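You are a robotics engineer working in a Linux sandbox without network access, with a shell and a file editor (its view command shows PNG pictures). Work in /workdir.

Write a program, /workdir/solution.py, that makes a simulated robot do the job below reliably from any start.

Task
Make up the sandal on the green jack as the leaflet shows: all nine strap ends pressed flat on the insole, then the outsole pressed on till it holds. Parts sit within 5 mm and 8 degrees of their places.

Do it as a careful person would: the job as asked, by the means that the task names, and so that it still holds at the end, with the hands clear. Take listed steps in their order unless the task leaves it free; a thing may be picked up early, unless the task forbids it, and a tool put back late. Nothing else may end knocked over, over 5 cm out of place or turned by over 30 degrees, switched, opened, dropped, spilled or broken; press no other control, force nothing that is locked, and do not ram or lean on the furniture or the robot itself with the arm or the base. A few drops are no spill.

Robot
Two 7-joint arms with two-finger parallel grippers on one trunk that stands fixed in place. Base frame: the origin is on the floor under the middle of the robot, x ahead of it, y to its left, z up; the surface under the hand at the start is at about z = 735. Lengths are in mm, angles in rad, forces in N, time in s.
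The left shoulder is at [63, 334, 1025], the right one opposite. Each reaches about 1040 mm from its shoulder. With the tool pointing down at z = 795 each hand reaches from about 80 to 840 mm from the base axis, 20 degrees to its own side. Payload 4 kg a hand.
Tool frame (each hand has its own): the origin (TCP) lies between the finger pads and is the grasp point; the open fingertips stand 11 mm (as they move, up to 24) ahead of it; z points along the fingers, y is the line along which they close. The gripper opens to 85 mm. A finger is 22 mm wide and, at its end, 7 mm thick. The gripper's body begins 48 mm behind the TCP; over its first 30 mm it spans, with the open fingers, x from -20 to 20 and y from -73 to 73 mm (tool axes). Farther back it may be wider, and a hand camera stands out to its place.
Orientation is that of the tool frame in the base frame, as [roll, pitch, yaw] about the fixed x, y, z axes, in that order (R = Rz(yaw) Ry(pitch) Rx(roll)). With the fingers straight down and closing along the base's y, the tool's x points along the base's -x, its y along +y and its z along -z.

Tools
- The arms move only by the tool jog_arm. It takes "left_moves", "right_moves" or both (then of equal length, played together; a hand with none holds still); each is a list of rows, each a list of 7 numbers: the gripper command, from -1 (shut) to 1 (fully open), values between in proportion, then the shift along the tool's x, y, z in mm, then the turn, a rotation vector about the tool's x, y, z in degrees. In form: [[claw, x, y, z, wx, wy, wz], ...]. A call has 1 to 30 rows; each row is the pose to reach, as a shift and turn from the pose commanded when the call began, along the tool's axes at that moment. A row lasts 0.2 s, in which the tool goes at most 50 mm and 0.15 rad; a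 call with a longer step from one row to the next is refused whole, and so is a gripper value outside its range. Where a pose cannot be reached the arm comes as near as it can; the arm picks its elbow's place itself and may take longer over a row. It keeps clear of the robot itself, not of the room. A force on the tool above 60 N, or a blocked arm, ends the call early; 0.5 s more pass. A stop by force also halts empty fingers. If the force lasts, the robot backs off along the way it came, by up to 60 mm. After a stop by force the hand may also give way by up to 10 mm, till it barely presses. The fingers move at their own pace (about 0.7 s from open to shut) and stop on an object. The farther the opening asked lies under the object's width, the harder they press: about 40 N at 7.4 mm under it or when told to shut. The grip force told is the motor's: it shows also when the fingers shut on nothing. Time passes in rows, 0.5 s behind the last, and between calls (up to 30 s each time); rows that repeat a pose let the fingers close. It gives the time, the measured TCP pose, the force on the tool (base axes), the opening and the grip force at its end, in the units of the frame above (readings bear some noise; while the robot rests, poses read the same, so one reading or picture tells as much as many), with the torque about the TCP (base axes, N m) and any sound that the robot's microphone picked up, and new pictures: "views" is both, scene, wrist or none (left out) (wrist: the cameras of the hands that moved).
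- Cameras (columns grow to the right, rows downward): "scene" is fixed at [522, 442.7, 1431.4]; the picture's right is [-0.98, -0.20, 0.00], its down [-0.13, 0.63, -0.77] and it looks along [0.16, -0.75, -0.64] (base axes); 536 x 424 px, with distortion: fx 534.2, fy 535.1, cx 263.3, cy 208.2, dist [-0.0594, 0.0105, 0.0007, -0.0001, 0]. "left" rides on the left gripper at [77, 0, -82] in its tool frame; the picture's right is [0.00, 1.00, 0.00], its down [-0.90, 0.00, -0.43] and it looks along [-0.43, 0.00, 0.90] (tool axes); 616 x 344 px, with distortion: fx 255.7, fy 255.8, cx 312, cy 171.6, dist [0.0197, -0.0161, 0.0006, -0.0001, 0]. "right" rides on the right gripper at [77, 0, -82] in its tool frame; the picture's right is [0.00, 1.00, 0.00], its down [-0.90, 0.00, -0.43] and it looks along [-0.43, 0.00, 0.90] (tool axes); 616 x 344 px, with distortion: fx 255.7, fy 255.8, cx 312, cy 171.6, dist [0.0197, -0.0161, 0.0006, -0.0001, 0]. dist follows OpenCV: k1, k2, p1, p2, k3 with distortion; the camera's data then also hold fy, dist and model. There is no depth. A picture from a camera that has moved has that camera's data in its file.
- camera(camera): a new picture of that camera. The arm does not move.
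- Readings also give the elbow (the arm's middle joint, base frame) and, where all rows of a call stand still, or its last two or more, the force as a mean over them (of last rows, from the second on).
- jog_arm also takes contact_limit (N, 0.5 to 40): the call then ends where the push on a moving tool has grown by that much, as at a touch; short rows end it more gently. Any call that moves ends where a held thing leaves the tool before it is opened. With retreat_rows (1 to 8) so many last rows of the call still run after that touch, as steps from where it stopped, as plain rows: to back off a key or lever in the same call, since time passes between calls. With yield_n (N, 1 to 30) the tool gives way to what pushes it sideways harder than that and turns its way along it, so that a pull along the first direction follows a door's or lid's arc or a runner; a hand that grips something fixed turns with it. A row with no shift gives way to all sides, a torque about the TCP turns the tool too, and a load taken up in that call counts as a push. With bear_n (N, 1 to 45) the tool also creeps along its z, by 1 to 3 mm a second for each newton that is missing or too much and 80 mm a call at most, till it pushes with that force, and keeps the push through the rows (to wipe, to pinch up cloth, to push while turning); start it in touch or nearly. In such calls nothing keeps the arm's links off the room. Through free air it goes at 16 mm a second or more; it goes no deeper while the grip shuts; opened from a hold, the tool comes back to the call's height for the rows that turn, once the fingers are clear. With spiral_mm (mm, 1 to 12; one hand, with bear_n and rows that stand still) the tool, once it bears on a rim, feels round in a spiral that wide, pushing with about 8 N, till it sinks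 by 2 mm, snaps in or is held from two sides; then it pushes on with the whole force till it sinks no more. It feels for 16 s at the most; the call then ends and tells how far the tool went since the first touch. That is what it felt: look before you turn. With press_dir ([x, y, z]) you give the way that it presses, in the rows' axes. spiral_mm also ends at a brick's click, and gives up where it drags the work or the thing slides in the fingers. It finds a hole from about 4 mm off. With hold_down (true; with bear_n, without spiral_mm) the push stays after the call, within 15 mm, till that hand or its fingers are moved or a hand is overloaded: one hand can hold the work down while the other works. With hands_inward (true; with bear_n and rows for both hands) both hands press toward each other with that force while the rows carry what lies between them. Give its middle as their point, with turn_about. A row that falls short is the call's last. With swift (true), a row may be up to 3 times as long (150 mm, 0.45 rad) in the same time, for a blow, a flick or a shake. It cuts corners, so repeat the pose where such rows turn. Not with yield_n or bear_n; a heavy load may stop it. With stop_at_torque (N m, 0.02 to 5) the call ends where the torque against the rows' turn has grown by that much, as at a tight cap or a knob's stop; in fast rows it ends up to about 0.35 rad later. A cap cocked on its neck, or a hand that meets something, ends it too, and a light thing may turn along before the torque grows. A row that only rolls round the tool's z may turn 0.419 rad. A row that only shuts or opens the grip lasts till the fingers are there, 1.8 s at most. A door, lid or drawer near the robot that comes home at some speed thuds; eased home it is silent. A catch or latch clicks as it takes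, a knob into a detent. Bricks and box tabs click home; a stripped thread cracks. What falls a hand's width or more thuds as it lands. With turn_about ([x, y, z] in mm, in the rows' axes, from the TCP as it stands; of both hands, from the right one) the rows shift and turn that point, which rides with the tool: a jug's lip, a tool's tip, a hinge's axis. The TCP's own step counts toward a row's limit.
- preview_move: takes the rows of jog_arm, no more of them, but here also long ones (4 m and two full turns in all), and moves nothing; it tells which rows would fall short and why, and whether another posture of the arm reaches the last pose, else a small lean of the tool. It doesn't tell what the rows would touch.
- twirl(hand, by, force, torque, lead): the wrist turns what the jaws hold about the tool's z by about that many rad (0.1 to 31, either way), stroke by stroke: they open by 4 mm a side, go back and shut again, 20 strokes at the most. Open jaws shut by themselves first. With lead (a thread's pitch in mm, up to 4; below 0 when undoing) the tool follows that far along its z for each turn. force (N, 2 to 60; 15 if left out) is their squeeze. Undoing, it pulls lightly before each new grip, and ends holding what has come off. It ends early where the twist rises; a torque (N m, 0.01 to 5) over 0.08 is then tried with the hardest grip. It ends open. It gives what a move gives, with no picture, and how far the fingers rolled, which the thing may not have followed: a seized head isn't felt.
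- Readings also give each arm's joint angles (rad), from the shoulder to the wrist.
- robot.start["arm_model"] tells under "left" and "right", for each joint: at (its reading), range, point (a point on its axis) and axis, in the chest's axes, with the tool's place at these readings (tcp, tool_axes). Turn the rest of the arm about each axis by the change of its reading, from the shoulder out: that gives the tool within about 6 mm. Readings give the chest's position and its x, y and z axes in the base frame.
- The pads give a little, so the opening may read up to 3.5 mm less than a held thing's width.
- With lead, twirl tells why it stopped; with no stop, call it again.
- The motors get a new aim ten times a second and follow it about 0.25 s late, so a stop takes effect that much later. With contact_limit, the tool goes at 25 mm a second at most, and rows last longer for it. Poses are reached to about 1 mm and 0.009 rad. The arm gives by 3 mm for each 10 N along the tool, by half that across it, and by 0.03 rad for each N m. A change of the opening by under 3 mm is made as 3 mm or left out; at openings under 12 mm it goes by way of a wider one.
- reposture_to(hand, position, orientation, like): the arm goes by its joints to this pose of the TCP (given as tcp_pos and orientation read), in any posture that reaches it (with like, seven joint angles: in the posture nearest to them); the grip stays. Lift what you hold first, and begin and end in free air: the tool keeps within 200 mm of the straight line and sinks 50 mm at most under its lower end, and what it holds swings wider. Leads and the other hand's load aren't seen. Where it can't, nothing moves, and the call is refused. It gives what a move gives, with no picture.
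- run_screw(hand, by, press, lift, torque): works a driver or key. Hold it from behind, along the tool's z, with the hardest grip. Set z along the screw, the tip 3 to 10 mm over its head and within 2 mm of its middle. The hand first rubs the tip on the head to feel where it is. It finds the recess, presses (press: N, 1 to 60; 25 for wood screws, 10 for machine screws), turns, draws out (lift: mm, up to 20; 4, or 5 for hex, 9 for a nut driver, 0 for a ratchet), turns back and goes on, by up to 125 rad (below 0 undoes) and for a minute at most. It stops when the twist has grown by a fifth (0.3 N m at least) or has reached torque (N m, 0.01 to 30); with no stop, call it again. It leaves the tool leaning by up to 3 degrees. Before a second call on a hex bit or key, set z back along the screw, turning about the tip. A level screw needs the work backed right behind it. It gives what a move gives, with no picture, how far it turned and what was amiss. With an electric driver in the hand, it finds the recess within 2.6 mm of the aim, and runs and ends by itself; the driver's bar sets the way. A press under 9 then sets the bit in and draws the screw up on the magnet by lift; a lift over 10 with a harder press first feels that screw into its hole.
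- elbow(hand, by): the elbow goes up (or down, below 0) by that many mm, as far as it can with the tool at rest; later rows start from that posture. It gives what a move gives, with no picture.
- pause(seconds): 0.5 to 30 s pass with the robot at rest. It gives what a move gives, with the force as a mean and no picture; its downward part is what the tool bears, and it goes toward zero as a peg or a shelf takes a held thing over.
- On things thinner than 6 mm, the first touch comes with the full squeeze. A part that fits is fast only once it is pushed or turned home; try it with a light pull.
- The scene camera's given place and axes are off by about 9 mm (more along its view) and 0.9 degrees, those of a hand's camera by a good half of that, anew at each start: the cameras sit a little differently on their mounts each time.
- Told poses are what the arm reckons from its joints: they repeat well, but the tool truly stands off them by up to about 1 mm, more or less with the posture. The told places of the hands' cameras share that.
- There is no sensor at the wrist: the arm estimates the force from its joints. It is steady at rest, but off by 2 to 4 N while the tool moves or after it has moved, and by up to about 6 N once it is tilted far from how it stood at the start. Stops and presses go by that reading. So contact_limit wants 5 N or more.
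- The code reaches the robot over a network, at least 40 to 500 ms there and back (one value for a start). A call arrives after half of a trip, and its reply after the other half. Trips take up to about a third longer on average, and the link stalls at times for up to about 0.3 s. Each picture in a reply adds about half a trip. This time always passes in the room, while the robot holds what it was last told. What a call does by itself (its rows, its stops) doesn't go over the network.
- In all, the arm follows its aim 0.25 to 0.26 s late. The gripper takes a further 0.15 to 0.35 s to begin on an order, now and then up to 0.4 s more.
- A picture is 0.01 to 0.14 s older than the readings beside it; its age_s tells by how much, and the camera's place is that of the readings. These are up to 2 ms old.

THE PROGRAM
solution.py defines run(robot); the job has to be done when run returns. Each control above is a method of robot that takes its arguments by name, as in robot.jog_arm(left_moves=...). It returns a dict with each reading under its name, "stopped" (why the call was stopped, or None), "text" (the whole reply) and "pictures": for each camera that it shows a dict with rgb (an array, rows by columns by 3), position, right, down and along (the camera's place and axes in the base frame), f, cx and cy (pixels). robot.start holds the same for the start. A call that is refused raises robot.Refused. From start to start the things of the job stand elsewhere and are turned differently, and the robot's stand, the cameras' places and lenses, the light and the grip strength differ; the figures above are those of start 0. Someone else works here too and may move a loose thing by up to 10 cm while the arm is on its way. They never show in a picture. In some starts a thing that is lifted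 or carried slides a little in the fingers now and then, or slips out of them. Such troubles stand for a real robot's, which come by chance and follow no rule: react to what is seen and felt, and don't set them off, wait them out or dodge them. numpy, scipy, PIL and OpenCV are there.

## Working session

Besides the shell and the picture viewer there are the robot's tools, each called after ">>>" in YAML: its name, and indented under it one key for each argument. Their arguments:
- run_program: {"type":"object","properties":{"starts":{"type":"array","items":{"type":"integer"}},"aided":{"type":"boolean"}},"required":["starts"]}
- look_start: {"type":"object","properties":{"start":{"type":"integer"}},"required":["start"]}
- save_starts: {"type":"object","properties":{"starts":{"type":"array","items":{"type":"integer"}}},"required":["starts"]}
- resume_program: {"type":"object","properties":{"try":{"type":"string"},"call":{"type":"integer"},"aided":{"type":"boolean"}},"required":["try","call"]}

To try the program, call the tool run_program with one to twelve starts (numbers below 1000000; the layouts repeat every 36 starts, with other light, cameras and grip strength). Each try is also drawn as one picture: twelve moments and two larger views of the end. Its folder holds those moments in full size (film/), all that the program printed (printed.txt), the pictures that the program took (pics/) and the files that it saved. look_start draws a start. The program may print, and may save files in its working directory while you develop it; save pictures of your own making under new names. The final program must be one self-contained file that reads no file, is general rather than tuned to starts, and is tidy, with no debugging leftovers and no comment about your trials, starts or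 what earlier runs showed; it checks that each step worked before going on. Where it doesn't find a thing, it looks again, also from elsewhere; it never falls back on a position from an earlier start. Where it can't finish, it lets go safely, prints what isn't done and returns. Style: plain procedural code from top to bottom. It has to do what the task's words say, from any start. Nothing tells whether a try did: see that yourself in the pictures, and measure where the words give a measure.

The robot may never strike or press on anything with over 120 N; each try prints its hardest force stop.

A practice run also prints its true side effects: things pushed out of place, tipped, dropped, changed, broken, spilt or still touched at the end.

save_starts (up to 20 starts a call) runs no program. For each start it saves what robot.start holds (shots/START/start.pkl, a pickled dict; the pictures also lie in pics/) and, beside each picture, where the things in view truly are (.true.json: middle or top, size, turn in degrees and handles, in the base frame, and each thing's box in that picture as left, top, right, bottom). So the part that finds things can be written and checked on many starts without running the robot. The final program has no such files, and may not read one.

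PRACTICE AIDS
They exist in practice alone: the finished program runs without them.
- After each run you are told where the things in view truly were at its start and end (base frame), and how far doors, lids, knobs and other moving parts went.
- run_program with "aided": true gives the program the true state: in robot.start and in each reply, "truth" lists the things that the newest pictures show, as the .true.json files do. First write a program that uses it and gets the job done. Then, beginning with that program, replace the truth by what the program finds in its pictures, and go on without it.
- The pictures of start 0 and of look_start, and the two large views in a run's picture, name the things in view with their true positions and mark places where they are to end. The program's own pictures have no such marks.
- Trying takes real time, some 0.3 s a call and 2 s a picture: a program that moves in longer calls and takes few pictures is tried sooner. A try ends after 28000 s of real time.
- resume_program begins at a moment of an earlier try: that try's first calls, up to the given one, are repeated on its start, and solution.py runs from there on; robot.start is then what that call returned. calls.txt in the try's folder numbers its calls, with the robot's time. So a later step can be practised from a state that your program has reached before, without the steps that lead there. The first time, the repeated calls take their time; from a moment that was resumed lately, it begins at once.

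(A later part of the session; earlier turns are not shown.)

>>> run_program:
  starts: [5028,5029,5030,5031,5032,5033,5034,5035,5036,5037,5038,5039]

```text
start 5028: the program ran to its end; ended at 596 s after 312 calls; force stops 0; side effects: none; picture: runs/059_start5028/film.png
truly, at the start (base frame, mm): moulded upper middle [559.0, -73.0, 771.0], turned -40.0 degrees; drilled last middle [574.0, -347.0, 786.0], turned -5.0 degrees; cemented insole middle [729.0, -299.0, 749.0], turned -64.0 degrees; filled outsole middle [764.0, -38.0, 742.0], turned -85.0 degrees; eighth strap end middle [552.0, -85.0, 827.0], turned to 125.0 degrees (shut 0.0, open 125.0); ninth strap end middle [582.0, -32.0, 807.0], turned to 125.0 degrees (shut 0.0, open 125.0); peg block middle [551.0, -346.0, 753.0], turned -5.0 degrees; left footbed middle [581.0, -466.0, 750.0], turned 3.0 degrees; first strap end middle [607.0, -48.0, 786.0], turned to 125.0 degrees (shut 0.0, open 125.0); rib rest middle [580.0, -466.0, 741.0], turned 3.0 degrees; seventh strap end middle [578.0, -113.0, 805.0], turned to 125.0 degrees (shut 0.0, open 125.0); second strap end middle [622.0, -61.0, 775.0], turned to 125.0 degrees (shut 0.0, open 125.0); sixth strap end middle [596.0, -123.0, 791.0], turned to 124.9 degrees (shut 0.0, open 125.0); toe rest middle [576.0, -16.0, 753.0], turned 3.0 degrees; third strap end middle [637.0, -78.0, 763.0], turned to 125.0 degrees (shut 0.0, open 125.0); fifth strap end middle [616.0, -123.0, 776.0], turned to 125.1 degrees (shut 0.0, open 125.0)
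truly, at the end (base frame, mm): moulded upper middle [603.0, -166.0, 819.0], turned 3.0 degrees; drilled last middle [601.0, -165.0, 816.0], turned 3.0 degrees; cemented insole middle [601.0, -165.0, 850.0], turned 3.0 degrees; filled outsole middle [601.0, -165.0, 860.0], turned 3.0 degrees; left footbed middle [581.0, -466.0, 750.0], turned 3.0 degrees; rib rest middle [580.0, -466.0, 741.0], turned 3.0 degrees; left tread sole middle [585.0, -566.0, 742.0], turned 3.0 degrees; peg block middle [551.0, -346.0, 753.0], turned -5.0 degrees; polishing cloth middle [535.0, 271.0, 755.0], its own corners [[508.0, 388.0, 738.0], [533.0, 289.0, 736.0], [631.0, 169.0, 736.0], [487.0, 309.0, 748.0]], 20% lying open
truly, parts that move: eighth strap end turns from 0 (shut) to 125 (open) degrees: 125 at the start, -0.8 to 125 on the way, 0.2 at the end; ninth strap end turns from 0 (shut) to 125 (open) degrees: 125 at the start, -0.7 to 125 on the way, 0.2 at the end; first strap end turns from 0 (shut) to 125 (open) degrees: 125 at the start, -0.6 to 125 on the way, 0.2 at the end; seventh strap end turns from 0 (shut) to 125 (open) degrees: 125 at the start, -0.3 to 125 on the way, 0.2 at the end; second strap end turns from 0 (shut) to 125 (open) degrees: 125 at the start, -0.6 to 125 on the way, 0.2 at the end; sixth strap end turns from 0 (shut) to 125 (open) degrees: 124.9 at the start, -0.6 to 124.9 on the way, 0.2 at the end; third strap end turns from 0 (shut) to 125 (open) degrees: 125 at the start, -0.4 to 125 on the way, 0.2 at the end; fifth strap end turns from 0 (shut) to 125 (open) degrees: 125.1 at the start, -0.6 to 131.6 on the way, 0.2 at the end
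The sandal is made up.

start 5029: the program ran to its end; ended at 696 s after 336 calls; force stops 0; side effects: none; picture: runs/059_start5029/film.png
truly, at the start (base frame, mm): moulded upper middle [547.0, 72.0, 769.0], turned -173.0 degrees; drilled last middle [550.0, -285.0, 786.0], turned 14.0 degrees; cemented insole middle [733.0, -308.0, 749.0], turned -91.0 degrees; filled outsole middle [738.0, -12.0, 742.0], turned 81.0 degrees; fifth strap end middle [482.0, 81.0, 810.0], turned to 125.0 degrees (shut 0.0, open 125.0); fourth strap end middle [471.0, 53.0, 810.0], turned to 125.0 degrees (shut 0.0, open 125.0); sixth strap end middle [502.0, 97.0, 810.0], turned to 125.0 degrees (shut 0.0, open 125.0); third strap end middle [493.0, 31.0, 810.0], turned to 125.0 degrees (shut 0.0, open 125.0); seventh strap end middle [525.0, 104.0, 810.0], turned to 125.0 degrees (shut 0.0, open 125.0); second strap end middle [518.0, 30.0, 810.0], turned to 125.0 degrees (shut 0.0, open 125.0); first strap end middle [541.0, 33.0, 810.0], turned to 125.0 degrees (shut 0.0, open 125.0); eighth strap end middle [569.0, 106.0, 811.0], turned to 125.0 degrees (shut 0.0, open 125.0); ninth strap end middle [577.0, 42.0, 811.0], turned to 125.0 degrees (shut 0.0, open 125.0); left footbed middle [559.0, -463.0, 750.0], turned -1.0 degrees; peg block middle [528.0, -291.0, 753.0], turned 14.0 degrees; rib rest middle [558.0, -463.0, 741.0], turned -1.0 degrees
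truly, at the end (base frame, mm): moulded upper middle [603.0, -165.0, 819.0], turned -1.0 degrees; drilled last middle [601.0, -163.0, 816.0], turned -1.0 degrees; cemented insole middle [602.0, -164.0, 850.0], turned 0.0 degrees; filled outsole middle [602.0, -164.0, 860.0], turned -1.0 degrees; left footbed middle [559.0, -463.0, 750.0], turned -1.0 degrees; rib rest middle [558.0, -463.0, 741.0], turned -1.0 degrees; left tread sole middle [556.0, -563.0, 742.0], turned -1.0 degrees; peg block middle [528.0, -291.0, 753.0], turned 14.0 degrees; polishing cloth middle [566.0, 276.0, 755.0], its own corners [[548.0, 395.0, 738.0], [565.0, 294.0, 736.0], [655.0, 167.0, 736.0], [521.0, 317.0, 748.0]], 20% lying open; left toe strap middle [688.0, -461.0, 759.0], turned -1.0 degrees
truly, parts that move: fifth strap end turns from 0 (shut) to 125 (open) degrees: 125 at the start, -0.5 to 125 on the way, 0.2 at the end; fourth strap end turns from 0 (shut) to 125 (open) degrees: 125 at the start, -0.4 to 125 on the way, 0.2 at the end; sixth strap end turns from 0 (shut) to 125 (open) degrees: 125 at the start, -0.7 to 125 on the way, 0.2 at the end; third strap end turns from 0 (shut) to 125 (open) degrees: 125 at the start, -0.3 to 125 on the way, 0.2 at the end; seventh strap end turns from 0 (shut) to 125 (open) degrees: 125 at the start, -0.2 to 125 on the way, 0.2 at the end; second strap end turns from 0 (shut) to 125 (open) degrees: 125 at the start, -0.5 to 125 on the way, 0.2 at the end; first strap end turns from 0 (shut) to 125 (open) degrees: 125 at the start, -0.3 to 125 on the way, 0.2 at the end; eighth strap end turns from 0 (shut) to 125 (open) degrees: 125 at the start, -0.6 to 125 on the way, 0.2 at the end
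The sandal is made up.

start 5030: the program ran to its end; ended at 579 s after 293 calls; force stops 0; side effects: none; picture: runs/059_start5030/film.png
truly, at the start (base frame, mm): moulded upper middle [539.0, 18.0, 764.0], turned 10.0 degrees; drilled last middle [536.0, -192.0, 786.0], turned 10.0 degrees; cemented insole middle [780.0, -173.0, 749.0], turned -77.0 degrees; filled outsole middle [734.0, 72.0, 742.0], turned -69.0 degrees; first strap end middle [558.0, 3.0, 815.0], turned to 125.0 degrees (shut 0.0, open 125.0); ninth strap end middle [523.0, -7.0, 816.0], turned to 125.0 degrees (shut 0.0, open 125.0); second strap end middle [581.0, 7.0, 812.0], turned to 125.0 degrees (shut 0.0, open 125.0); third strap end middle [605.0, 9.0, 805.0], turned to 125.0 degrees (shut 0.0, open 125.0); peg block middle [513.0, -197.0, 753.0], turned 10.0 degrees; toe rest middle [542.0, 77.0, 753.0], turned -6.0 degrees; fourth strap end middle [623.0, 1.0, 782.0], turned to 125.0 degrees (shut 0.0, open 125.0); fifth strap end middle [608.0, -14.0, 760.0], turned to 125.0 degrees (shut 0.0, open 125.0); eighth strap end middle [521.0, -37.0, 759.0], turned to 125.0 degrees (shut 0.0, open 125.0); sixth strap end middle [587.0, -24.0, 751.0], turned to 120.5 degrees (shut 0.0, open 125.0); seventh strap end middle [563.0, -31.0, 751.0], turned to 118.7 degrees (shut 0.0, open 125.0); left footbed middle [647.0, -361.0, 750.0], turned 11.0 degrees
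truly, at the end (base frame, mm): moulded upper middle [628.0, -62.0, 819.0], turned 11.0 degrees; drilled last middle [626.0, -60.0, 816.0], turned 11.0 degrees; cemented insole middle [624.0, -61.0, 850.0], turned 11.0 degrees; filled outsole middle [624.0, -61.0, 860.0], turned 11.0 degrees; polishing cloth middle [500.0, 363.0, 755.0], its own corners [[456.0, 475.0, 738.0], [495.0, 380.0, 736.0], [609.0, 275.0, 736.0], [447.0, 393.0, 748.0]], 20% lying open; left tread sole middle [666.0, -460.0, 742.0], turned 11.0 degrees; left footbed middle [647.0, -361.0, 750.0], turned 11.0 degrees; rib rest middle [646.0, -361.0, 741.0], turned 11.0 degrees
truly, parts that move: first strap end turns from 0 (shut) to 125 (open) degrees: 125 at the start, 0.2 to 125 on the way, 0.2 at the end; ninth strap end turns from 0 (shut) to 125 (open) degrees: 125 at the start, 0.2 to 125 on the way, 0.2 at the end; second strap end turns from 0 (shut) to 125 (open) degrees: 125 at the start, -0.1 to 125 on the way, 0.2 at the end; third strap end turns from 0 (shut) to 125 (open) degrees: 125 at the start, -0.4 to 125 on the way, 0.2 at the end; fourth strap end turns from 0 (shut) to 125 (open) degrees: 125 at the start, -0.4 to 125 on the way, 0.2 at the end; fifth strap end turns from 0 (shut) to 125 (open) degrees: 125 at the start, -0.5 to 125 on the way, 0.2 at the end; eighth strap end turns from 0 (shut) to 125 (open) degrees: 125 at the start, 0.2 to 125 on the way, 0.2 at the end; sixth strap end turns from 0 (shut) to 125 (open) degrees: 120.5 at the start, -0.2 to 120.5 on the way, 0.2 at the end
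The sandal is made up.

start 5031: the program ran to its end; ended at 562 s after 312 calls; force stops 0; side effects: none; picture: runs/059_start5031/film.png
truly, at the start (base frame, mm): moulded upper middle [498.0, 31.0, 769.0], turned -35.0 degrees; drilled last middle [624.0, -292.0, 786.0], turned 6.0 degrees; cemented insole middle [790.0, -325.0, 749.0], turned -112.0 degrees; filled outsole middle [781.0, -20.0, 742.0], turned -94.0 degrees; ninth strap end middle [496.0, 74.0, 811.0], turned to 125.0 degrees (shut 0.0, open 125.0); first strap end middle [529.0, 57.0, 810.0], turned to 125.0 degrees (shut 0.0, open 125.0); second strap end middle [547.0, 43.0, 810.0], turned to 125.0 degrees (shut 0.0, open 125.0); third strap end middle [565.0, 25.0, 810.0], turned to 125.0 degrees (shut 0.0, open 125.0); eighth strap end middle [459.0, 21.0, 811.0], turned to 125.0 degrees (shut 0.0, open 125.0); fourth strap end middle [567.0, -5.0, 810.0], turned to 125.0 degrees (shut 0.0, open 125.0); seventh strap end middle [492.0, -7.0, 810.0], turned to 125.0 degrees (shut 0.0, open 125.0); sixth strap end middle [515.0, -18.0, 810.0], turned to 125.0 degrees (shut 0.0, open 125.0); fifth strap end middle [540.0, -19.0, 810.0], turned to 125.0 degrees (shut 0.0, open 125.0); left footbed middle [594.0, -460.0, 750.0], turned -3.0 degrees; toe rest middle [526.0, -31.0, 753.0], turned -16.0 degrees; polishing cloth middle [628.0, 278.0, 755.0], its own corners [[613.0, 397.0, 738.0], [627.0, 295.0, 736.0], [713.0, 166.0, 736.0], [584.0, 321.0, 748.0]], 20% lying open
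truly, at the end (base frame, mm): moulded upper middle [648.0, -165.0, 819.0], turned -3.0 degrees; drilled last middle [647.0, -162.0, 816.0], turned -3.0 degrees; cemented insole middle [648.0, -163.0, 850.0], turned -3.0 degrees; filled outsole middle [648.0, -163.0, 860.0], turned -4.0 degrees; left footbed middle [594.0, -460.0, 750.0], turned -3.0 degrees; left tread sole middle [589.0, -560.0, 742.0], turned -3.0 degrees; rib rest middle [594.0, -460.0, 741.0], turned -3.0 degrees; peg block middle [601.0, -295.0, 753.0], turned 6.0 degrees
truly, parts that move: ninth strap end turns from 0 (shut) to 125 (open) degrees: 125 at the start, -0.3 to 125 on the way, 0.2 at the end; first strap end turns from 0 (shut) to 125 (open) degrees: 125 at the start, -0.7 to 125 on the way, 0.2 at the end; second strap end turns from 0 (shut) to 125 (open) degrees: 125 at the start, -0.3 to 125 on the way, 0.2 at the end; third strap end turns from 0 (shut) to 125 (open) degrees: 125 at the start, -0.3 to 125 on the way, 0.2 at the end; eighth strap end turns from 0 (shut) to 125 (open) degrees: 125 at the start, -0.4 to 125 on the way, 0.2 at the end; fourth strap end turns from 0 (shut) to 125 (open) degrees: 125 at the start, -0.8 to 125 on the way, 0.2 at the end; seventh strap end turns from 0 (shut) to 125 (open) degrees: 125 at the start, -0.5 to 125 on the way, 0.2 at the end; sixth strap end turns from 0 (shut) to 125 (open) degrees: 125 at the start, -0.7 to 125 on the way, 0.2 at the end
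The sandal is made up.

start 5032: the program ran to its end; ended at 522 s after 299 calls; force stops 0; side effects: none; picture: runs/059_start5032/film.png
truly, at the start (base frame, mm): moulded upper middle [417.0, -72.0, 765.0], turned 130.0 degrees; drilled last middle [580.0, -285.0, 786.0], turned 4.0 degrees; cemented insole middle [751.0, -228.0, 749.0], turned -103.0 degrees; filled outsole middle [718.0, 0.0, 742.0], turned 105.0 degrees; left footbed middle [614.0, -440.0, 750.0], turned 4.0 degrees; sixth strap end middle [369.0, -55.0, 806.0], turned to 125.0 degrees (shut 0.0, open 125.0); seventh strap end middle [386.0, -73.0, 812.0], turned to 125.0 degrees (shut 0.0, open 125.0); peg block middle [557.0, -288.0, 753.0], turned 4.0 degrees; rib rest middle [613.0, -440.0, 741.0], turned 4.0 degrees; fifth strap end middle [352.0, -43.0, 792.0], turned to 125.0 degrees (shut 0.0, open 125.0); eighth strap end middle [412.0, -108.0, 810.0], turned to 125.0 degrees (shut 0.0, open 125.0); left tread sole middle [621.0, -540.0, 742.0], turned 4.0 degrees; fourth strap end middle [336.0, -39.0, 767.0], turned to 125.0 degrees (shut 0.0, open 125.0); toe rest middle [510.0, -31.0, 753.0], turned 4.0 degrees; left toe strap middle [743.0, -425.0, 759.0], turned 4.0 degrees; third strap end middle [342.0, -60.0, 745.0], turned to 125.0 degrees (shut 0.0, open 125.0)
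truly, at the end (base frame, mm): moulded upper middle [629.0, -139.0, 819.0], turned 5.0 degrees; drilled last middle [627.0, -137.0, 816.0], turned 5.0 degrees; cemented insole middle [628.0, -138.0, 850.0], turned 6.0 degrees; filled outsole middle [628.0, -138.0, 860.0], turned 6.0 degrees; left footbed middle [614.0, -440.0, 750.0], turned 4.0 degrees; polishing cloth middle [550.0, 296.0, 755.0], its own corners [[520.0, 413.0, 738.0], [547.0, 313.0, 736.0], [648.0, 196.0, 736.0], [501.0, 333.0, 748.0]], 20% lying open; left tread sole middle [621.0, -540.0, 742.0], turned 4.0 degrees; peg block middle [557.0, -288.0, 753.0], turned 4.0 degrees
truly, parts that move: sixth strap end turns from 0 (shut) to 125 (open) degrees: 125 at the start, -0.7 to 125 on the way, 0.2 at the end; seventh strap end turns from 0 (shut) to 125 (open) degrees: 125 at the start, -0.6 to 125 on the way, 0.2 at the end; fifth strap end turns from 0 (shut) to 125 (open) degrees: 125 at the start, -0.5 to 125 on the way, 0.2 at the end; eighth strap end turns from 0 (shut) to 125 (open) degrees: 125 at the start, -0.6 to 125.5 on the way, 0.2 at the end; fourth strap end turns from 0 (shut) to 125 (open) degrees: 125 at the start, -0.5 to 125 on the way, 0.2 at the end; third strap end turns from 0 (shut) to 125 (open) degrees: 125 at the start, -0.5 to 125 on the way, 0.2 at the end; ninth strap end turns from 0 (shut) to 125 (open) degrees: 125 at the start, -0.2 to 125 on the way, 0.2 at the end; first strap end turns from 0 (shut) to 125 (open) degrees: 124.5 at the start, -0.6 to 124.5 on the way, 0.2 at the end
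The sandal is made up.

start 5033: the program ran to its end; ended at 621 s after 305 calls; force stops 0; side effects: none; picture: runs/059_start5033/film.png
truly, at the start (base frame, mm): moulded upper middle [405.0, 97.0, 769.0], turned -65.0 degrees; drilled last middle [638.0, -256.0, 786.0], turned -30.0 degrees; cemented insole middle [794.0, -232.0, 749.0], turned -83.0 degrees; filled outsole middle [747.0, 3.0, 742.0], turned -73.0 degrees; ninth strap end middle [424.0, 135.0, 811.0], turned to 125.0 degrees (shut 0.0, open 125.0); first strap end middle [444.0, 105.0, 810.0], turned to 125.0 degrees (shut 0.0, open 125.0); second strap end middle [454.0, 84.0, 810.0], turned to 125.0 degrees (shut 0.0, open 125.0); eighth strap end middle [366.0, 108.0, 811.0], turned to 125.0 degrees (shut 0.0, open 125.0); third strap end middle [461.0, 59.0, 810.0], turned to 125.0 degrees (shut 0.0, open 125.0); seventh strap end middle [381.0, 67.0, 810.0], turned to 125.0 degrees (shut 0.0, open 125.0); sixth strap end middle [395.0, 47.0, 810.0], turned to 125.0 degrees (shut 0.0, open 125.0); fourth strap end middle [447.0, 32.0, 810.0], turned to 125.0 degrees (shut 0.0, open 125.0); fifth strap end middle [417.0, 33.0, 810.0], turned to 125.0 degrees (shut 0.0, open 125.0); left footbed middle [609.0, -394.0, 750.0], turned 5.0 degrees; rib rest middle [608.0, -394.0, 741.0], turned 5.0 degrees; peg block middle [617.0, -245.0, 753.0], turned -30.0 degrees
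truly, at the end (base frame, mm): moulded upper middle [619.0, -95.0, 819.0], turned 5.0 degrees; drilled last middle [617.0, -92.0, 816.0], turned 5.0 degrees; cemented insole middle [617.0, -92.0, 850.0], turned 6.0 degrees; filled outsole middle [617.0, -92.0, 860.0], turned 6.0 degrees; polishing cloth middle [532.0, 341.0, 755.0], its own corners [[500.0, 457.0, 738.0], [529.0, 358.0, 736.0], [633.0, 242.0, 736.0], [483.0, 376.0, 748.0]], 20% lying open; left tread sole middle [618.0, -494.0, 742.0], turned 5.0 degrees; wax stick middle [648.0, 553.0, 764.0], turned -85.0 degrees; left footbed middle [609.0, -394.0, 750.0], turned 5.0 degrees; rib rest middle [608.0, -394.0, 741.0], turned 5.0 degrees
truly, parts that move: ninth strap end turns from 0 (shut) to 125 (open) degrees: 125 at the start, -0.5 to 125 on the way, 0.2 at the end; first strap end turns from 0 (shut) to 125 (open) degrees: 125 at the start, -0.7 to 125 on the way, 0.2 at the end; second strap end turns from 0 (shut) to 125 (open) degrees: 125 at the start, -0.5 to 125 on the way, 0.2 at the end; eighth strap end turns from 0 (shut) to 125 (open) degrees: 125 at the start, -0.6 to 125 on the way, 0.2 at the end; third strap end turns from 0 (shut) to 125 (open) degrees: 125 at the start, -0.3 to 125 on the way, 0.2 at the end; seventh strap end turns from 0 (shut) to 125 (open) degrees: 125 at the start, -0.7 to 125 on the way, 0.2 at the end; sixth strap end turns from 0 (shut) to 125 (open) degrees: 125 at the start, -0.8 to 125 on the way, 0.2 at the end; fourth strap end turns from 0 (shut) to 125 (open) degrees: 125 at the start, -0.6 to 125 on the way, 0.2 at the end
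The sandal is made up.

start 5034: the program ran to its end; ended at 571 s after 328 calls; force stops 0; side effects: none; picture: runs/059_start5034/film.png
truly, at the start (base frame, mm): moulded upper middle [586.0, -50.0, 769.0], turned 35.0 degrees; drilled last middle [565.0, -236.0, 786.0], turned 3.0 degrees; cemented insole middle [805.0, -219.0, 749.0], turned -45.0 degrees; filled outsole middle [741.0, 56.0, 742.0], turned -86.0 degrees; ninth strap end middle [545.0, -37.0, 811.0], turned to 125.0 degrees (shut 0.0, open 125.0); first strap end middle [572.0, -13.0, 810.0], turned to 125.0 degrees (shut 0.0, open 125.0); second strap end middle [591.0, 0.0, 810.0], turned to 125.0 degrees (shut 0.0, open 125.0); third strap end middle [614.0, 11.0, 810.0], turned to 125.0 degrees (shut 0.0, open 125.0); fourth strap end middle [644.0, 2.0, 810.0], turned to 125.0 degrees (shut 0.0, open 125.0); eighth strap end middle [582.0, -90.0, 811.0], turned to 125.0 degrees (shut 0.0, open 125.0); seventh strap end middle [620.0, -69.0, 810.0], turned to 125.0 degrees (shut 0.0, open 125.0); fifth strap end middle [647.0, -28.0, 810.0], turned to 125.0 degrees (shut 0.0, open 125.0); sixth strap end middle [638.0, -51.0, 810.0], turned to 125.0 degrees (shut 0.0, open 125.0); peg block middle [542.0, -238.0, 753.0], turned 3.0 degrees; toe rest middle [620.0, 27.0, 753.0], turned 14.0 degrees; polishing cloth middle [524.0, 301.0, 755.0], its own corners [[474.0, 410.0, 738.0], [518.0, 317.0, 736.0], [638.0, 219.0, 736.0], [469.0, 328.0, 748.0]], 20% lying open
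truly, at the end (base frame, mm): moulded upper middle [676.0, -116.0, 819.0], turned 15.0 degrees; drilled last middle [674.0, -114.0, 816.0], turned 14.0 degrees; cemented insole middle [675.0, -116.0, 850.0], turned 15.0 degrees; filled outsole middle [675.0, -116.0, 860.0], turned 15.0 degrees; small punch middle [265.0, 783.0, 765.0], turned -76.0 degrees; wax stick middle [605.0, 529.0, 764.0], turned -76.0 degrees; cream jar middle [588.0, 596.0, 755.0], turned 104.0 degrees; small punch middle [222.0, 773.0, 765.0], turned -76.0 degrees; medium punch middle [308.0, 794.0, 765.0], turned -76.0 degrees; polishing cloth middle [524.0, 301.0, 755.0], its own corners [[474.0, 410.0, 738.0], [518.0, 317.0, 736.0], [638.0, 219.0, 736.0], [469.0, 328.0, 748.0]], 20% lying open; shoe brush middle [564.0, 693.0, 752.0], turned -76.0 degrees; punch rack middle [239.0, 797.0, 746.0], turned -76.0 degrees; peg block middle [542.0, -238.0, 753.0], turned 3.0 degrees
truly, parts that move: ninth strap end turns from 0 (shut) to 125 (open) degrees: 125 at the start, 0.1 to 125 on the way, 0.2 at the end; first strap end turns from 0 (shut) to 125 (open) degrees: 125 at the start, -0.7 to 125 on the way, 0.2 at the end; second strap end turns from 0 (shut) to 125 (open) degrees: 125 at the start, -0.4 to 125 on the way, 0.2 at the end; third strap end turns from 0 (shut) to 125 (open) degrees: 125 at the start, -0.5 to 125 on the way, 0.2 at the end; fourth strap end turns from 0 (shut) to 125 (open) degrees: 125 at the start, -0.5 to 125 on the way, 0.2 at the end; eighth strap end turns from 0 (shut) to 125 (open) degrees: 125 at the start, -0.6 to 125 on the way, 0.2 at the end; seventh strap end turns from 0 (shut) to 125 (open) degrees: 125 at the start, -0.6 to 125 on the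 way, 0.2 at the end; fifth strap end turns from 0 (shut) to 125 (open) degrees: 125 at the start, -0.5 to 125 on the way, 0.2 at the end
The sandal is made up.

start 5035: the program ran to its end; ended at 735 s after 366 calls; force stops 0; side effects: none; picture: runs/059_start5035/film.png
truly, at the start (base frame, mm): moulded upper middle [471.0, -41.0, 781.0], turned 20.0 degrees; drilled last middle [619.0, -328.0, 786.0], turned -27.0 degrees; cemented insole middle [747.0, -349.0, 749.0], turned -91.0 degrees; filled outsole middle [788.0, -130.0, 742.0], turned 104.0 degrees; third strap end middle [514.0, 11.0, 822.0], turned to 125.0 degrees (shut 0.0, open 125.0); fourth strap end middle [540.0, -6.0, 822.0], turned to 125.0 degrees (shut 0.0, open 125.0); second strap end middle [489.0, 6.0, 822.0], turned to 125.0 degrees (shut 0.0, open 125.0); first strap end middle [468.0, -2.0, 822.0], turned to 125.0 degrees (shut 0.0, open 125.0); fifth strap end middle [536.0, -36.0, 822.0], turned to 125.0 degrees (shut 0.0, open 125.0); sixth strap end middle [521.0, -56.0, 822.0], turned to 125.0 degrees (shut 0.0, open 125.0); ninth strap end middle [435.0, -19.0, 823.0], turned to 125.0 degrees (shut 0.0, open 125.0); seventh strap end middle [499.0, -68.0, 822.0], turned to 125.0 degrees (shut 0.0, open 125.0); eighth strap end middle [457.0, -79.0, 823.0], turned to 125.0 degrees (shut 0.0, open 125.0); left footbed middle [578.0, -504.0, 750.0], turned -4.0 degrees; rib rest middle [578.0, -504.0, 741.0], turned -4.0 degrees; toe rest middle [526.0, -50.0, 753.0], turned 5.0 degrees
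truly, at the end (base frame, mm): moulded upper middle [634.0, -209.0, 819.0], turned -4.0 degrees; drilled last middle [633.0, -207.0, 816.0], turned -4.0 degrees; cemented insole middle [632.0, -207.0, 850.0], turned -3.0 degrees; filled outsole middle [632.0, -207.0, 860.0], turned -4.0 degrees; left footbed middle [578.0, -504.0, 750.0], turned -4.0 degrees; rib rest middle [578.0, -504.0, 741.0], turned -4.0 degrees; left tread sole middle [572.0, -604.0, 742.0], turned -4.0 degrees; peg block middle [596.0, -317.0, 753.0], turned -27.0 degrees
truly, parts that move: third strap end turns from 0 (shut) to 125 (open) degrees: 125 at the start, -0.3 to 125 on the way, 0.2 at the end; fourth strap end turns from 0 (shut) to 125 (open) degrees: 125 at the start, -0.5 to 125 on the way, 0.2 at the end; second strap end turns from 0 (shut) to 125 (open) degrees: 125 at the start, -0.6 to 125 on the way, 0.2 at the end; first strap end turns from 0 (shut) to 125 (open) degrees: 125 at the start, -0.8 to 125 on the way, 0.2 at the end; fifth strap end turns from 0 (shut) to 125 (open) degrees: 125 at the start, -0.7 to 125 on the way, 0.2 at the end; sixth strap end turns from 0 (shut) to 125 (open) degrees: 125 at the start, -0.9 to 125 on the way, 0.2 at the end; ninth strap end turns from 0 (shut) to 125 (open) degrees: 125 at the start, -0 to 125 on the way, 0.2 at the end; seventh strap end turns from 0 (shut) to 125 (open) degrees: 125 at the start, -0.4 to 125 on the way, 0.2 at the end
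The sandal is made up.

start 5036: the program ran to its end; ended at 696 s after 343 calls; force stops 0; side effects: none; picture: runs/059_start5036/film.png
truly, at the start (base frame, mm): moulded upper middle [646.0, 91.0, 769.0], turned -2.0 degrees; drilled last middle [760.0, -78.0, 786.0], turned 7.0 degrees; cemented insole middle [921.0, -35.0, 749.0], turned -67.0 degrees; filled outsole middle [804.0, 253.0, 742.0], turned -58.0 degrees; ninth strap end middle [621.0, 126.0, 811.0], turned to 125.0 degrees (shut 0.0, open 125.0); first strap end middle [658.0, 129.0, 810.0], turned to 125.0 degrees (shut 0.0, open 125.0); eighth strap end middle [619.0, 61.0, 811.0], turned to 125.0 degrees (shut 0.0, open 125.0); second strap end middle [681.0, 129.0, 810.0], turned to 125.0 degrees (shut 0.0, open 125.0); third strap end middle [705.0, 123.0, 810.0], turned to 125.0 degrees (shut 0.0, open 125.0); polishing cloth middle [488.0, 412.0, 755.0], its own corners [[409.0, 502.0, 738.0], [478.0, 426.0, 736.0], [621.0, 367.0, 736.0], [428.0, 423.0, 748.0]], 20% lying open; sixth strap end middle [687.0, 60.0, 810.0], turned to 125.0 degrees (shut 0.0, open 125.0); fourth strap end middle [724.0, 99.0, 810.0], turned to 125.0 degrees (shut 0.0, open 125.0); fifth strap end middle [708.0, 73.0, 810.0], turned to 125.0 degrees (shut 0.0, open 125.0); toe rest middle [663.0, 156.0, 753.0], turned -4.0 degrees; peg block middle [738.0, -81.0, 753.0], turned 7.0 degrees
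truly, at the end (base frame, mm): moulded upper middle [753.0, 57.0, 819.0], turned 31.0 degrees; drilled last middle [751.0, 58.0, 816.0], turned 31.0 degrees; cemented insole middle [751.0, 58.0, 850.0], turned 31.0 degrees; filled outsole middle [751.0, 58.0, 860.0], turned 32.0 degrees; polishing cloth middle [488.0, 412.0, 755.0], its own corners [[409.0, 502.0, 738.0], [478.0, 426.0, 736.0], [621.0, 367.0, 736.0], [428.0, 423.0, 748.0]], 20% lying open; wax stick middle [501.0, 654.0, 764.0], turned -59.0 degrees; cream jar middle [465.0, 714.0, 755.0], turned 121.0 degrees; shoe brush middle [414.0, 800.0, 752.0], turned -59.0 degrees
truly, parts that move: ninth strap end turns from 0 (shut) to 125 (open) degrees: 125 at the start, 0.1 to 125 on the way, 0.2 at the end; first strap end turns from 0 (shut) to 125 (open) degrees: 125 at the start, -0.4 to 126.5 on the way, 0.2 at the end; eighth strap end turns from 0 (shut) to 125 (open) degrees: 125 at the start, -0.5 to 125 on the way, 0.2 at the end; second strap end turns from 0 (shut) to 125 (open) degrees: 125 at the start, -0.3 to 125 on the way, 0.2 at the end; third strap end turns from 0 (shut) to 125 (open) degrees: 125 at the start, -0.4 to 125 on the way, 0.2 at the end; sixth strap end turns from 0 (shut) to 125 (open) degrees: 125 at the start, -0.7 to 125 on the way, 0.2 at the end; fourth strap end turns from 0 (shut) to 125 (open) degrees: 125 at the start, -0.5 to 125 on the way, 0.2 at the end; fifth strap end turns from 0 (shut) to 125 (open) degrees: 125 at the start, -0.6 to 125 on the way, 0.2 at the end
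The sandal is made up.

start 5037: the program ran to its end; ended at 796 s after 426 calls; force stops 0; side effects: none; picture: runs/059_start5037/film.png
truly, at the start (base frame, mm): moulded upper middle [652.0, 102.0, 763.0], turned 148.0 degrees; drilled last middle [714.0, -289.0, 786.0], turned 21.0 degrees; cemented insole middle [799.0, -98.0, 749.0], turned -80.0 degrees; filled outsole middle [766.0, 92.0, 742.0], turned 91.0 degrees; third strap end middle [610.0, 156.0, 801.0], turned to 125.0 degrees (shut 0.0, open 125.0); second strap end middle [629.0, 141.0, 809.0], turned to 125.0 degrees (shut 0.0, open 125.0); first strap end middle [649.0, 129.0, 812.0], turned to 125.0 degrees (shut 0.0, open 125.0); fourth strap end middle [602.0, 172.0, 776.0], turned to 125.0 degrees (shut 0.0, open 125.0); ninth strap end middle [681.0, 112.0, 814.0], turned to 125.0 degrees (shut 0.0, open 125.0); fifth strap end middle [623.0, 172.0, 754.0], turned to 125.0 degrees (shut 0.0, open 125.0); polishing cloth middle [527.0, 278.0, 755.0], its own corners [[479.0, 388.0, 738.0], [521.0, 294.0, 736.0], [639.0, 193.0, 736.0], [473.0, 306.0, 748.0]], 20% lying open; sixth strap end middle [645.0, 164.0, 745.0], turned to 125.0 degrees (shut 0.0, open 125.0); seventh strap end middle [667.0, 153.0, 745.0], turned to 125.0 degrees (shut 0.0, open 125.0); eighth strap end middle [702.0, 130.0, 756.0], turned to 125.0 degrees (shut 0.0, open 125.0); toe rest middle [651.0, 4.0, 753.0], turned -26.0 degrees; wax stick middle [614.0, 503.0, 764.0], turned -77.0 degrees
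truly, at the end (base frame, mm): moulded upper middle [668.0, -141.0, 819.0], turned 13.0 degrees; drilled last middle [667.0, -140.0, 816.0], turned 13.0 degrees; cemented insole middle [665.0, -141.0, 850.0], turned 14.0 degrees; filled outsole middle [665.0, -141.0, 860.0], turned 14.0 degrees; cream jar middle [599.0, 572.0, 755.0], turned 103.0 degrees; wax stick middle [614.0, 503.0, 764.0], turned -77.0 degrees; polishing cloth middle [527.0, 278.0, 755.0], its own corners [[479.0, 388.0, 738.0], [521.0, 294.0, 736.0], [639.0, 193.0, 736.0], [473.0, 306.0, 748.0]], 20% lying open
truly, parts that move: third strap end turns from 0 (shut) to 125 (open) degrees: 125 at the start, -0.4 to 125 on the way, 0.2 at the end; second strap end turns from 0 (shut) to 125 (open) degrees: 125 at the start, -0.6 to 125 on the way, 0.2 at the end; first strap end turns from 0 (shut) to 125 (open) degrees: 125 at the start, -0.6 to 125 on the way, 0.2 at the end; fourth strap end turns from 0 (shut) to 125 (open) degrees: 125 at the start, -0.4 to 125 on the way, 0.2 at the end; ninth strap end turns from 0 (shut) to 125 (open) degrees: 125 at the start, -0.2 to 125 on the way, 0.2 at the end; fifth strap end turns from 0 (shut) to 125 (open) degrees: 125 at the start, -0.6 to 125 on the way, 0.2 at the end; sixth strap end turns from 0 (shut) to 125 (open) degrees: 125 at the start, -0.6 to 125 on the way, 0.2 at the end; seventh strap end turns from 0 (shut) to 125 (open) degrees: 125 at the start, -0.2 to 125 on the way, 0.2 at the end
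The sandal is made up.

start 5038: the program ran to its end; ended at 697 s after 358 calls; force stops 0; side effects: none; picture: runs/059_start5038/film.png
truly, at the start (base frame, mm): moulded upper middle [648.0, -132.0, 781.0], turned -35.0 degrees; drilled last middle [658.0, -425.0, 786.0], turned -21.0 degrees; cemented insole middle [804.0, -341.0, 749.0], turned -95.0 degrees; filled outsole middle [830.0, -133.0, 742.0], turned -85.0 degrees; eighth strap end middle [608.0, -142.0, 823.0], turned to 125.0 degrees (shut 0.0, open 125.0); peg block middle [636.0, -418.0, 753.0], turned -21.0 degrees; left footbed middle [584.0, -531.0, 750.0], turned -9.0 degrees; ninth strap end middle [645.0, -90.0, 823.0], turned to 125.0 degrees (shut 0.0, open 125.0); rib rest middle [584.0, -531.0, 741.0], turned -9.0 degrees; seventh strap end middle [642.0, -171.0, 822.0], turned to 125.0 degrees (shut 0.0, open 125.0); sixth strap end middle [665.0, -181.0, 822.0], turned to 125.0 degrees (shut 0.0, open 125.0); first strap end middle [678.0, -106.0, 822.0], turned to 125.0 degrees (shut 0.0, open 125.0); fifth strap end middle [690.0, -182.0, 822.0], turned to 125.0 degrees (shut 0.0, open 125.0); left tread sole middle [569.0, -630.0, 742.0], turned -9.0 degrees; second strap end middle [697.0, -120.0, 822.0], turned to 125.0 degrees (shut 0.0, open 125.0); left toe strap middle [713.0, -546.0, 759.0], turned -9.0 degrees
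truly, at the end (base frame, mm): moulded upper middle [666.0, -242.0, 819.0], turned -8.0 degrees; drilled last middle [664.0, -239.0, 816.0], turned -8.0 degrees; cemented insole middle [664.0, -242.0, 850.0], turned -9.0 degrees; filled outsole middle [664.0, -242.0, 860.0], turned -9.0 degrees; left footbed middle [584.0, -531.0, 750.0], turned -9.0 degrees; rib rest middle [584.0, -531.0, 741.0], turned -9.0 degrees; left tread sole middle [569.0, -630.0, 742.0], turned -9.0 degrees; peg block middle [636.0, -418.0, 753.0], turned -20.0 degrees
truly, parts that move: eighth strap end turns from 0 (shut) to 125 (open) degrees: 125 at the start, -0.6 to 125.1 on the way, 0.2 at the end; ninth strap end turns from 0 (shut) to 125 (open) degrees: 125 at the start, -0.4 to 125 on the way, 0.2 at the end; seventh strap end turns from 0 (shut) to 125 (open) degrees: 125 at the start, -0.5 to 125 on the way, 0.2 at the end; sixth strap end turns from 0 (shut) to 125 (open) degrees: 125 at the start, -0.7 to 125 on the way, 0.2 at the end; first strap end turns from 0 (shut) to 125 (open) degrees: 125 at the start, -1 to 125 on the way, 0.2 at the end; fifth strap end turns from 0 (shut) to 125 (open) degrees: 125 at the start, -0.6 to 125 on the way, 0.2 at the end; second strap end turns from 0 (shut) to 125 (open) degrees: 125 at the start, -0.5 to 125 on the way, 0.2 at the end; fourth strap end turns from 0 (shut) to 125 (open) degrees: 125 at the start, -0.4 to 125 on the way, 0.2 at the end
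The sandal is made up.

start 5039: the program ran to its end; ended at 545 s after 308 calls; force stops 0; side effects: none; picture: runs/059_start5039/film.png
truly, at the start (base frame, mm): moulded upper middle [616.0, 9.0, 769.0], turned 142.0 degrees; drilled last middle [683.0, -251.0, 786.0], turned -26.0 degrees; cemented insole middle [812.0, -174.0, 749.0], turned -94.0 degrees; filled outsole middle [688.0, 48.0, 742.0], turned -83.0 degrees; fourth strap end middle [550.0, 48.0, 810.0], turned to 125.0 degrees (shut 0.0, open 125.0); third strap end middle [550.0, 18.0, 810.0], turned to 125.0 degrees (shut 0.0, open 125.0); fifth strap end middle [577.0, 61.0, 810.0], turned to 125.0 degrees (shut 0.0, open 125.0); second strap end middle [567.0, -1.0, 810.0], turned to 125.0 degrees (shut 0.0, open 125.0); sixth strap end middle [602.0, 59.0, 810.0], turned to 125.0 degrees (shut 0.0, open 125.0); first strap end middle [585.0, -15.0, 810.0], turned to 125.0 degrees (shut 0.0, open 125.0); seventh strap end middle [624.0, 47.0, 810.0], turned to 125.0 degrees (shut 0.0, open 125.0); ninth strap end middle [617.0, -33.0, 811.0], turned to 125.0 degrees (shut 0.0, open 125.0); eighth strap end middle [656.0, 18.0, 811.0], turned to 125.0 degrees (shut 0.0, open 125.0); toe rest middle [507.0, 67.0, 753.0], turned 7.0 degrees; peg block middle [662.0, -242.0, 753.0], turned -26.0 degrees; left footbed middle [642.0, -402.0, 750.0], turned 5.0 degrees
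truly, at the end (base frame, mm): moulded upper middle [651.0, -102.0, 819.0], turned 6.0 degrees; drilled last middle [650.0, -99.0, 816.0], turned 6.0 degrees; cemented insole middle [649.0, -101.0, 850.0], turned 7.0 degrees; filled outsole middle [649.0, -101.0, 860.0], turned 7.0 degrees; polishing cloth middle [567.0, 334.0, 755.0], its own corners [[535.0, 449.0, 738.0], [564.0, 351.0, 736.0], [667.0, 235.0, 736.0], [517.0, 369.0, 748.0]], 20% lying open; left tread sole middle [651.0, -501.0, 742.0], turned 5.0 degrees; left footbed middle [642.0, -402.0, 750.0], turned 5.0 degrees; rib rest middle [641.0, -402.0, 741.0], turned 5.0 degrees
truly, parts that move: fourth strap end turns from 0 (shut) to 125 (open) degrees: 125 at the start, -0.3 to 125 on the way, 0.2 at the end; third strap end turns from 0 (shut) to 125 (open) degrees: 125 at the start, -0.2 to 125 on the way, 0.2 at the end; fifth strap end turns from 0 (shut) to 125 (open) degrees: 125 at the start, -0.4 to 125 on the way, 0.2 at the end; second strap end turns from 0 (shut) to 125 (open) degrees: 125 at the start, -0.4 to 125.1 on the way, 0.2 at the end; sixth strap end turns from 0 (shut) to 125 (open) degrees: 125 at the start, -0.3 to 125 on the way, 0.2 at the end; first strap end turns from 0 (shut) to 125 (open) degrees: 125 at the start, -0.5 to 125 on the way, 0.2 at the end; seventh strap end turns from 0 (shut) to 125 (open) degrees: 125 at the start, -0.5 to 125 on the way, 0.2 at the end; ninth strap end turns from 0 (shut) to 125 (open) degrees: 125 at the start, -0 to 125 on the way, 0.2 at the end
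The sandal is made up.
```

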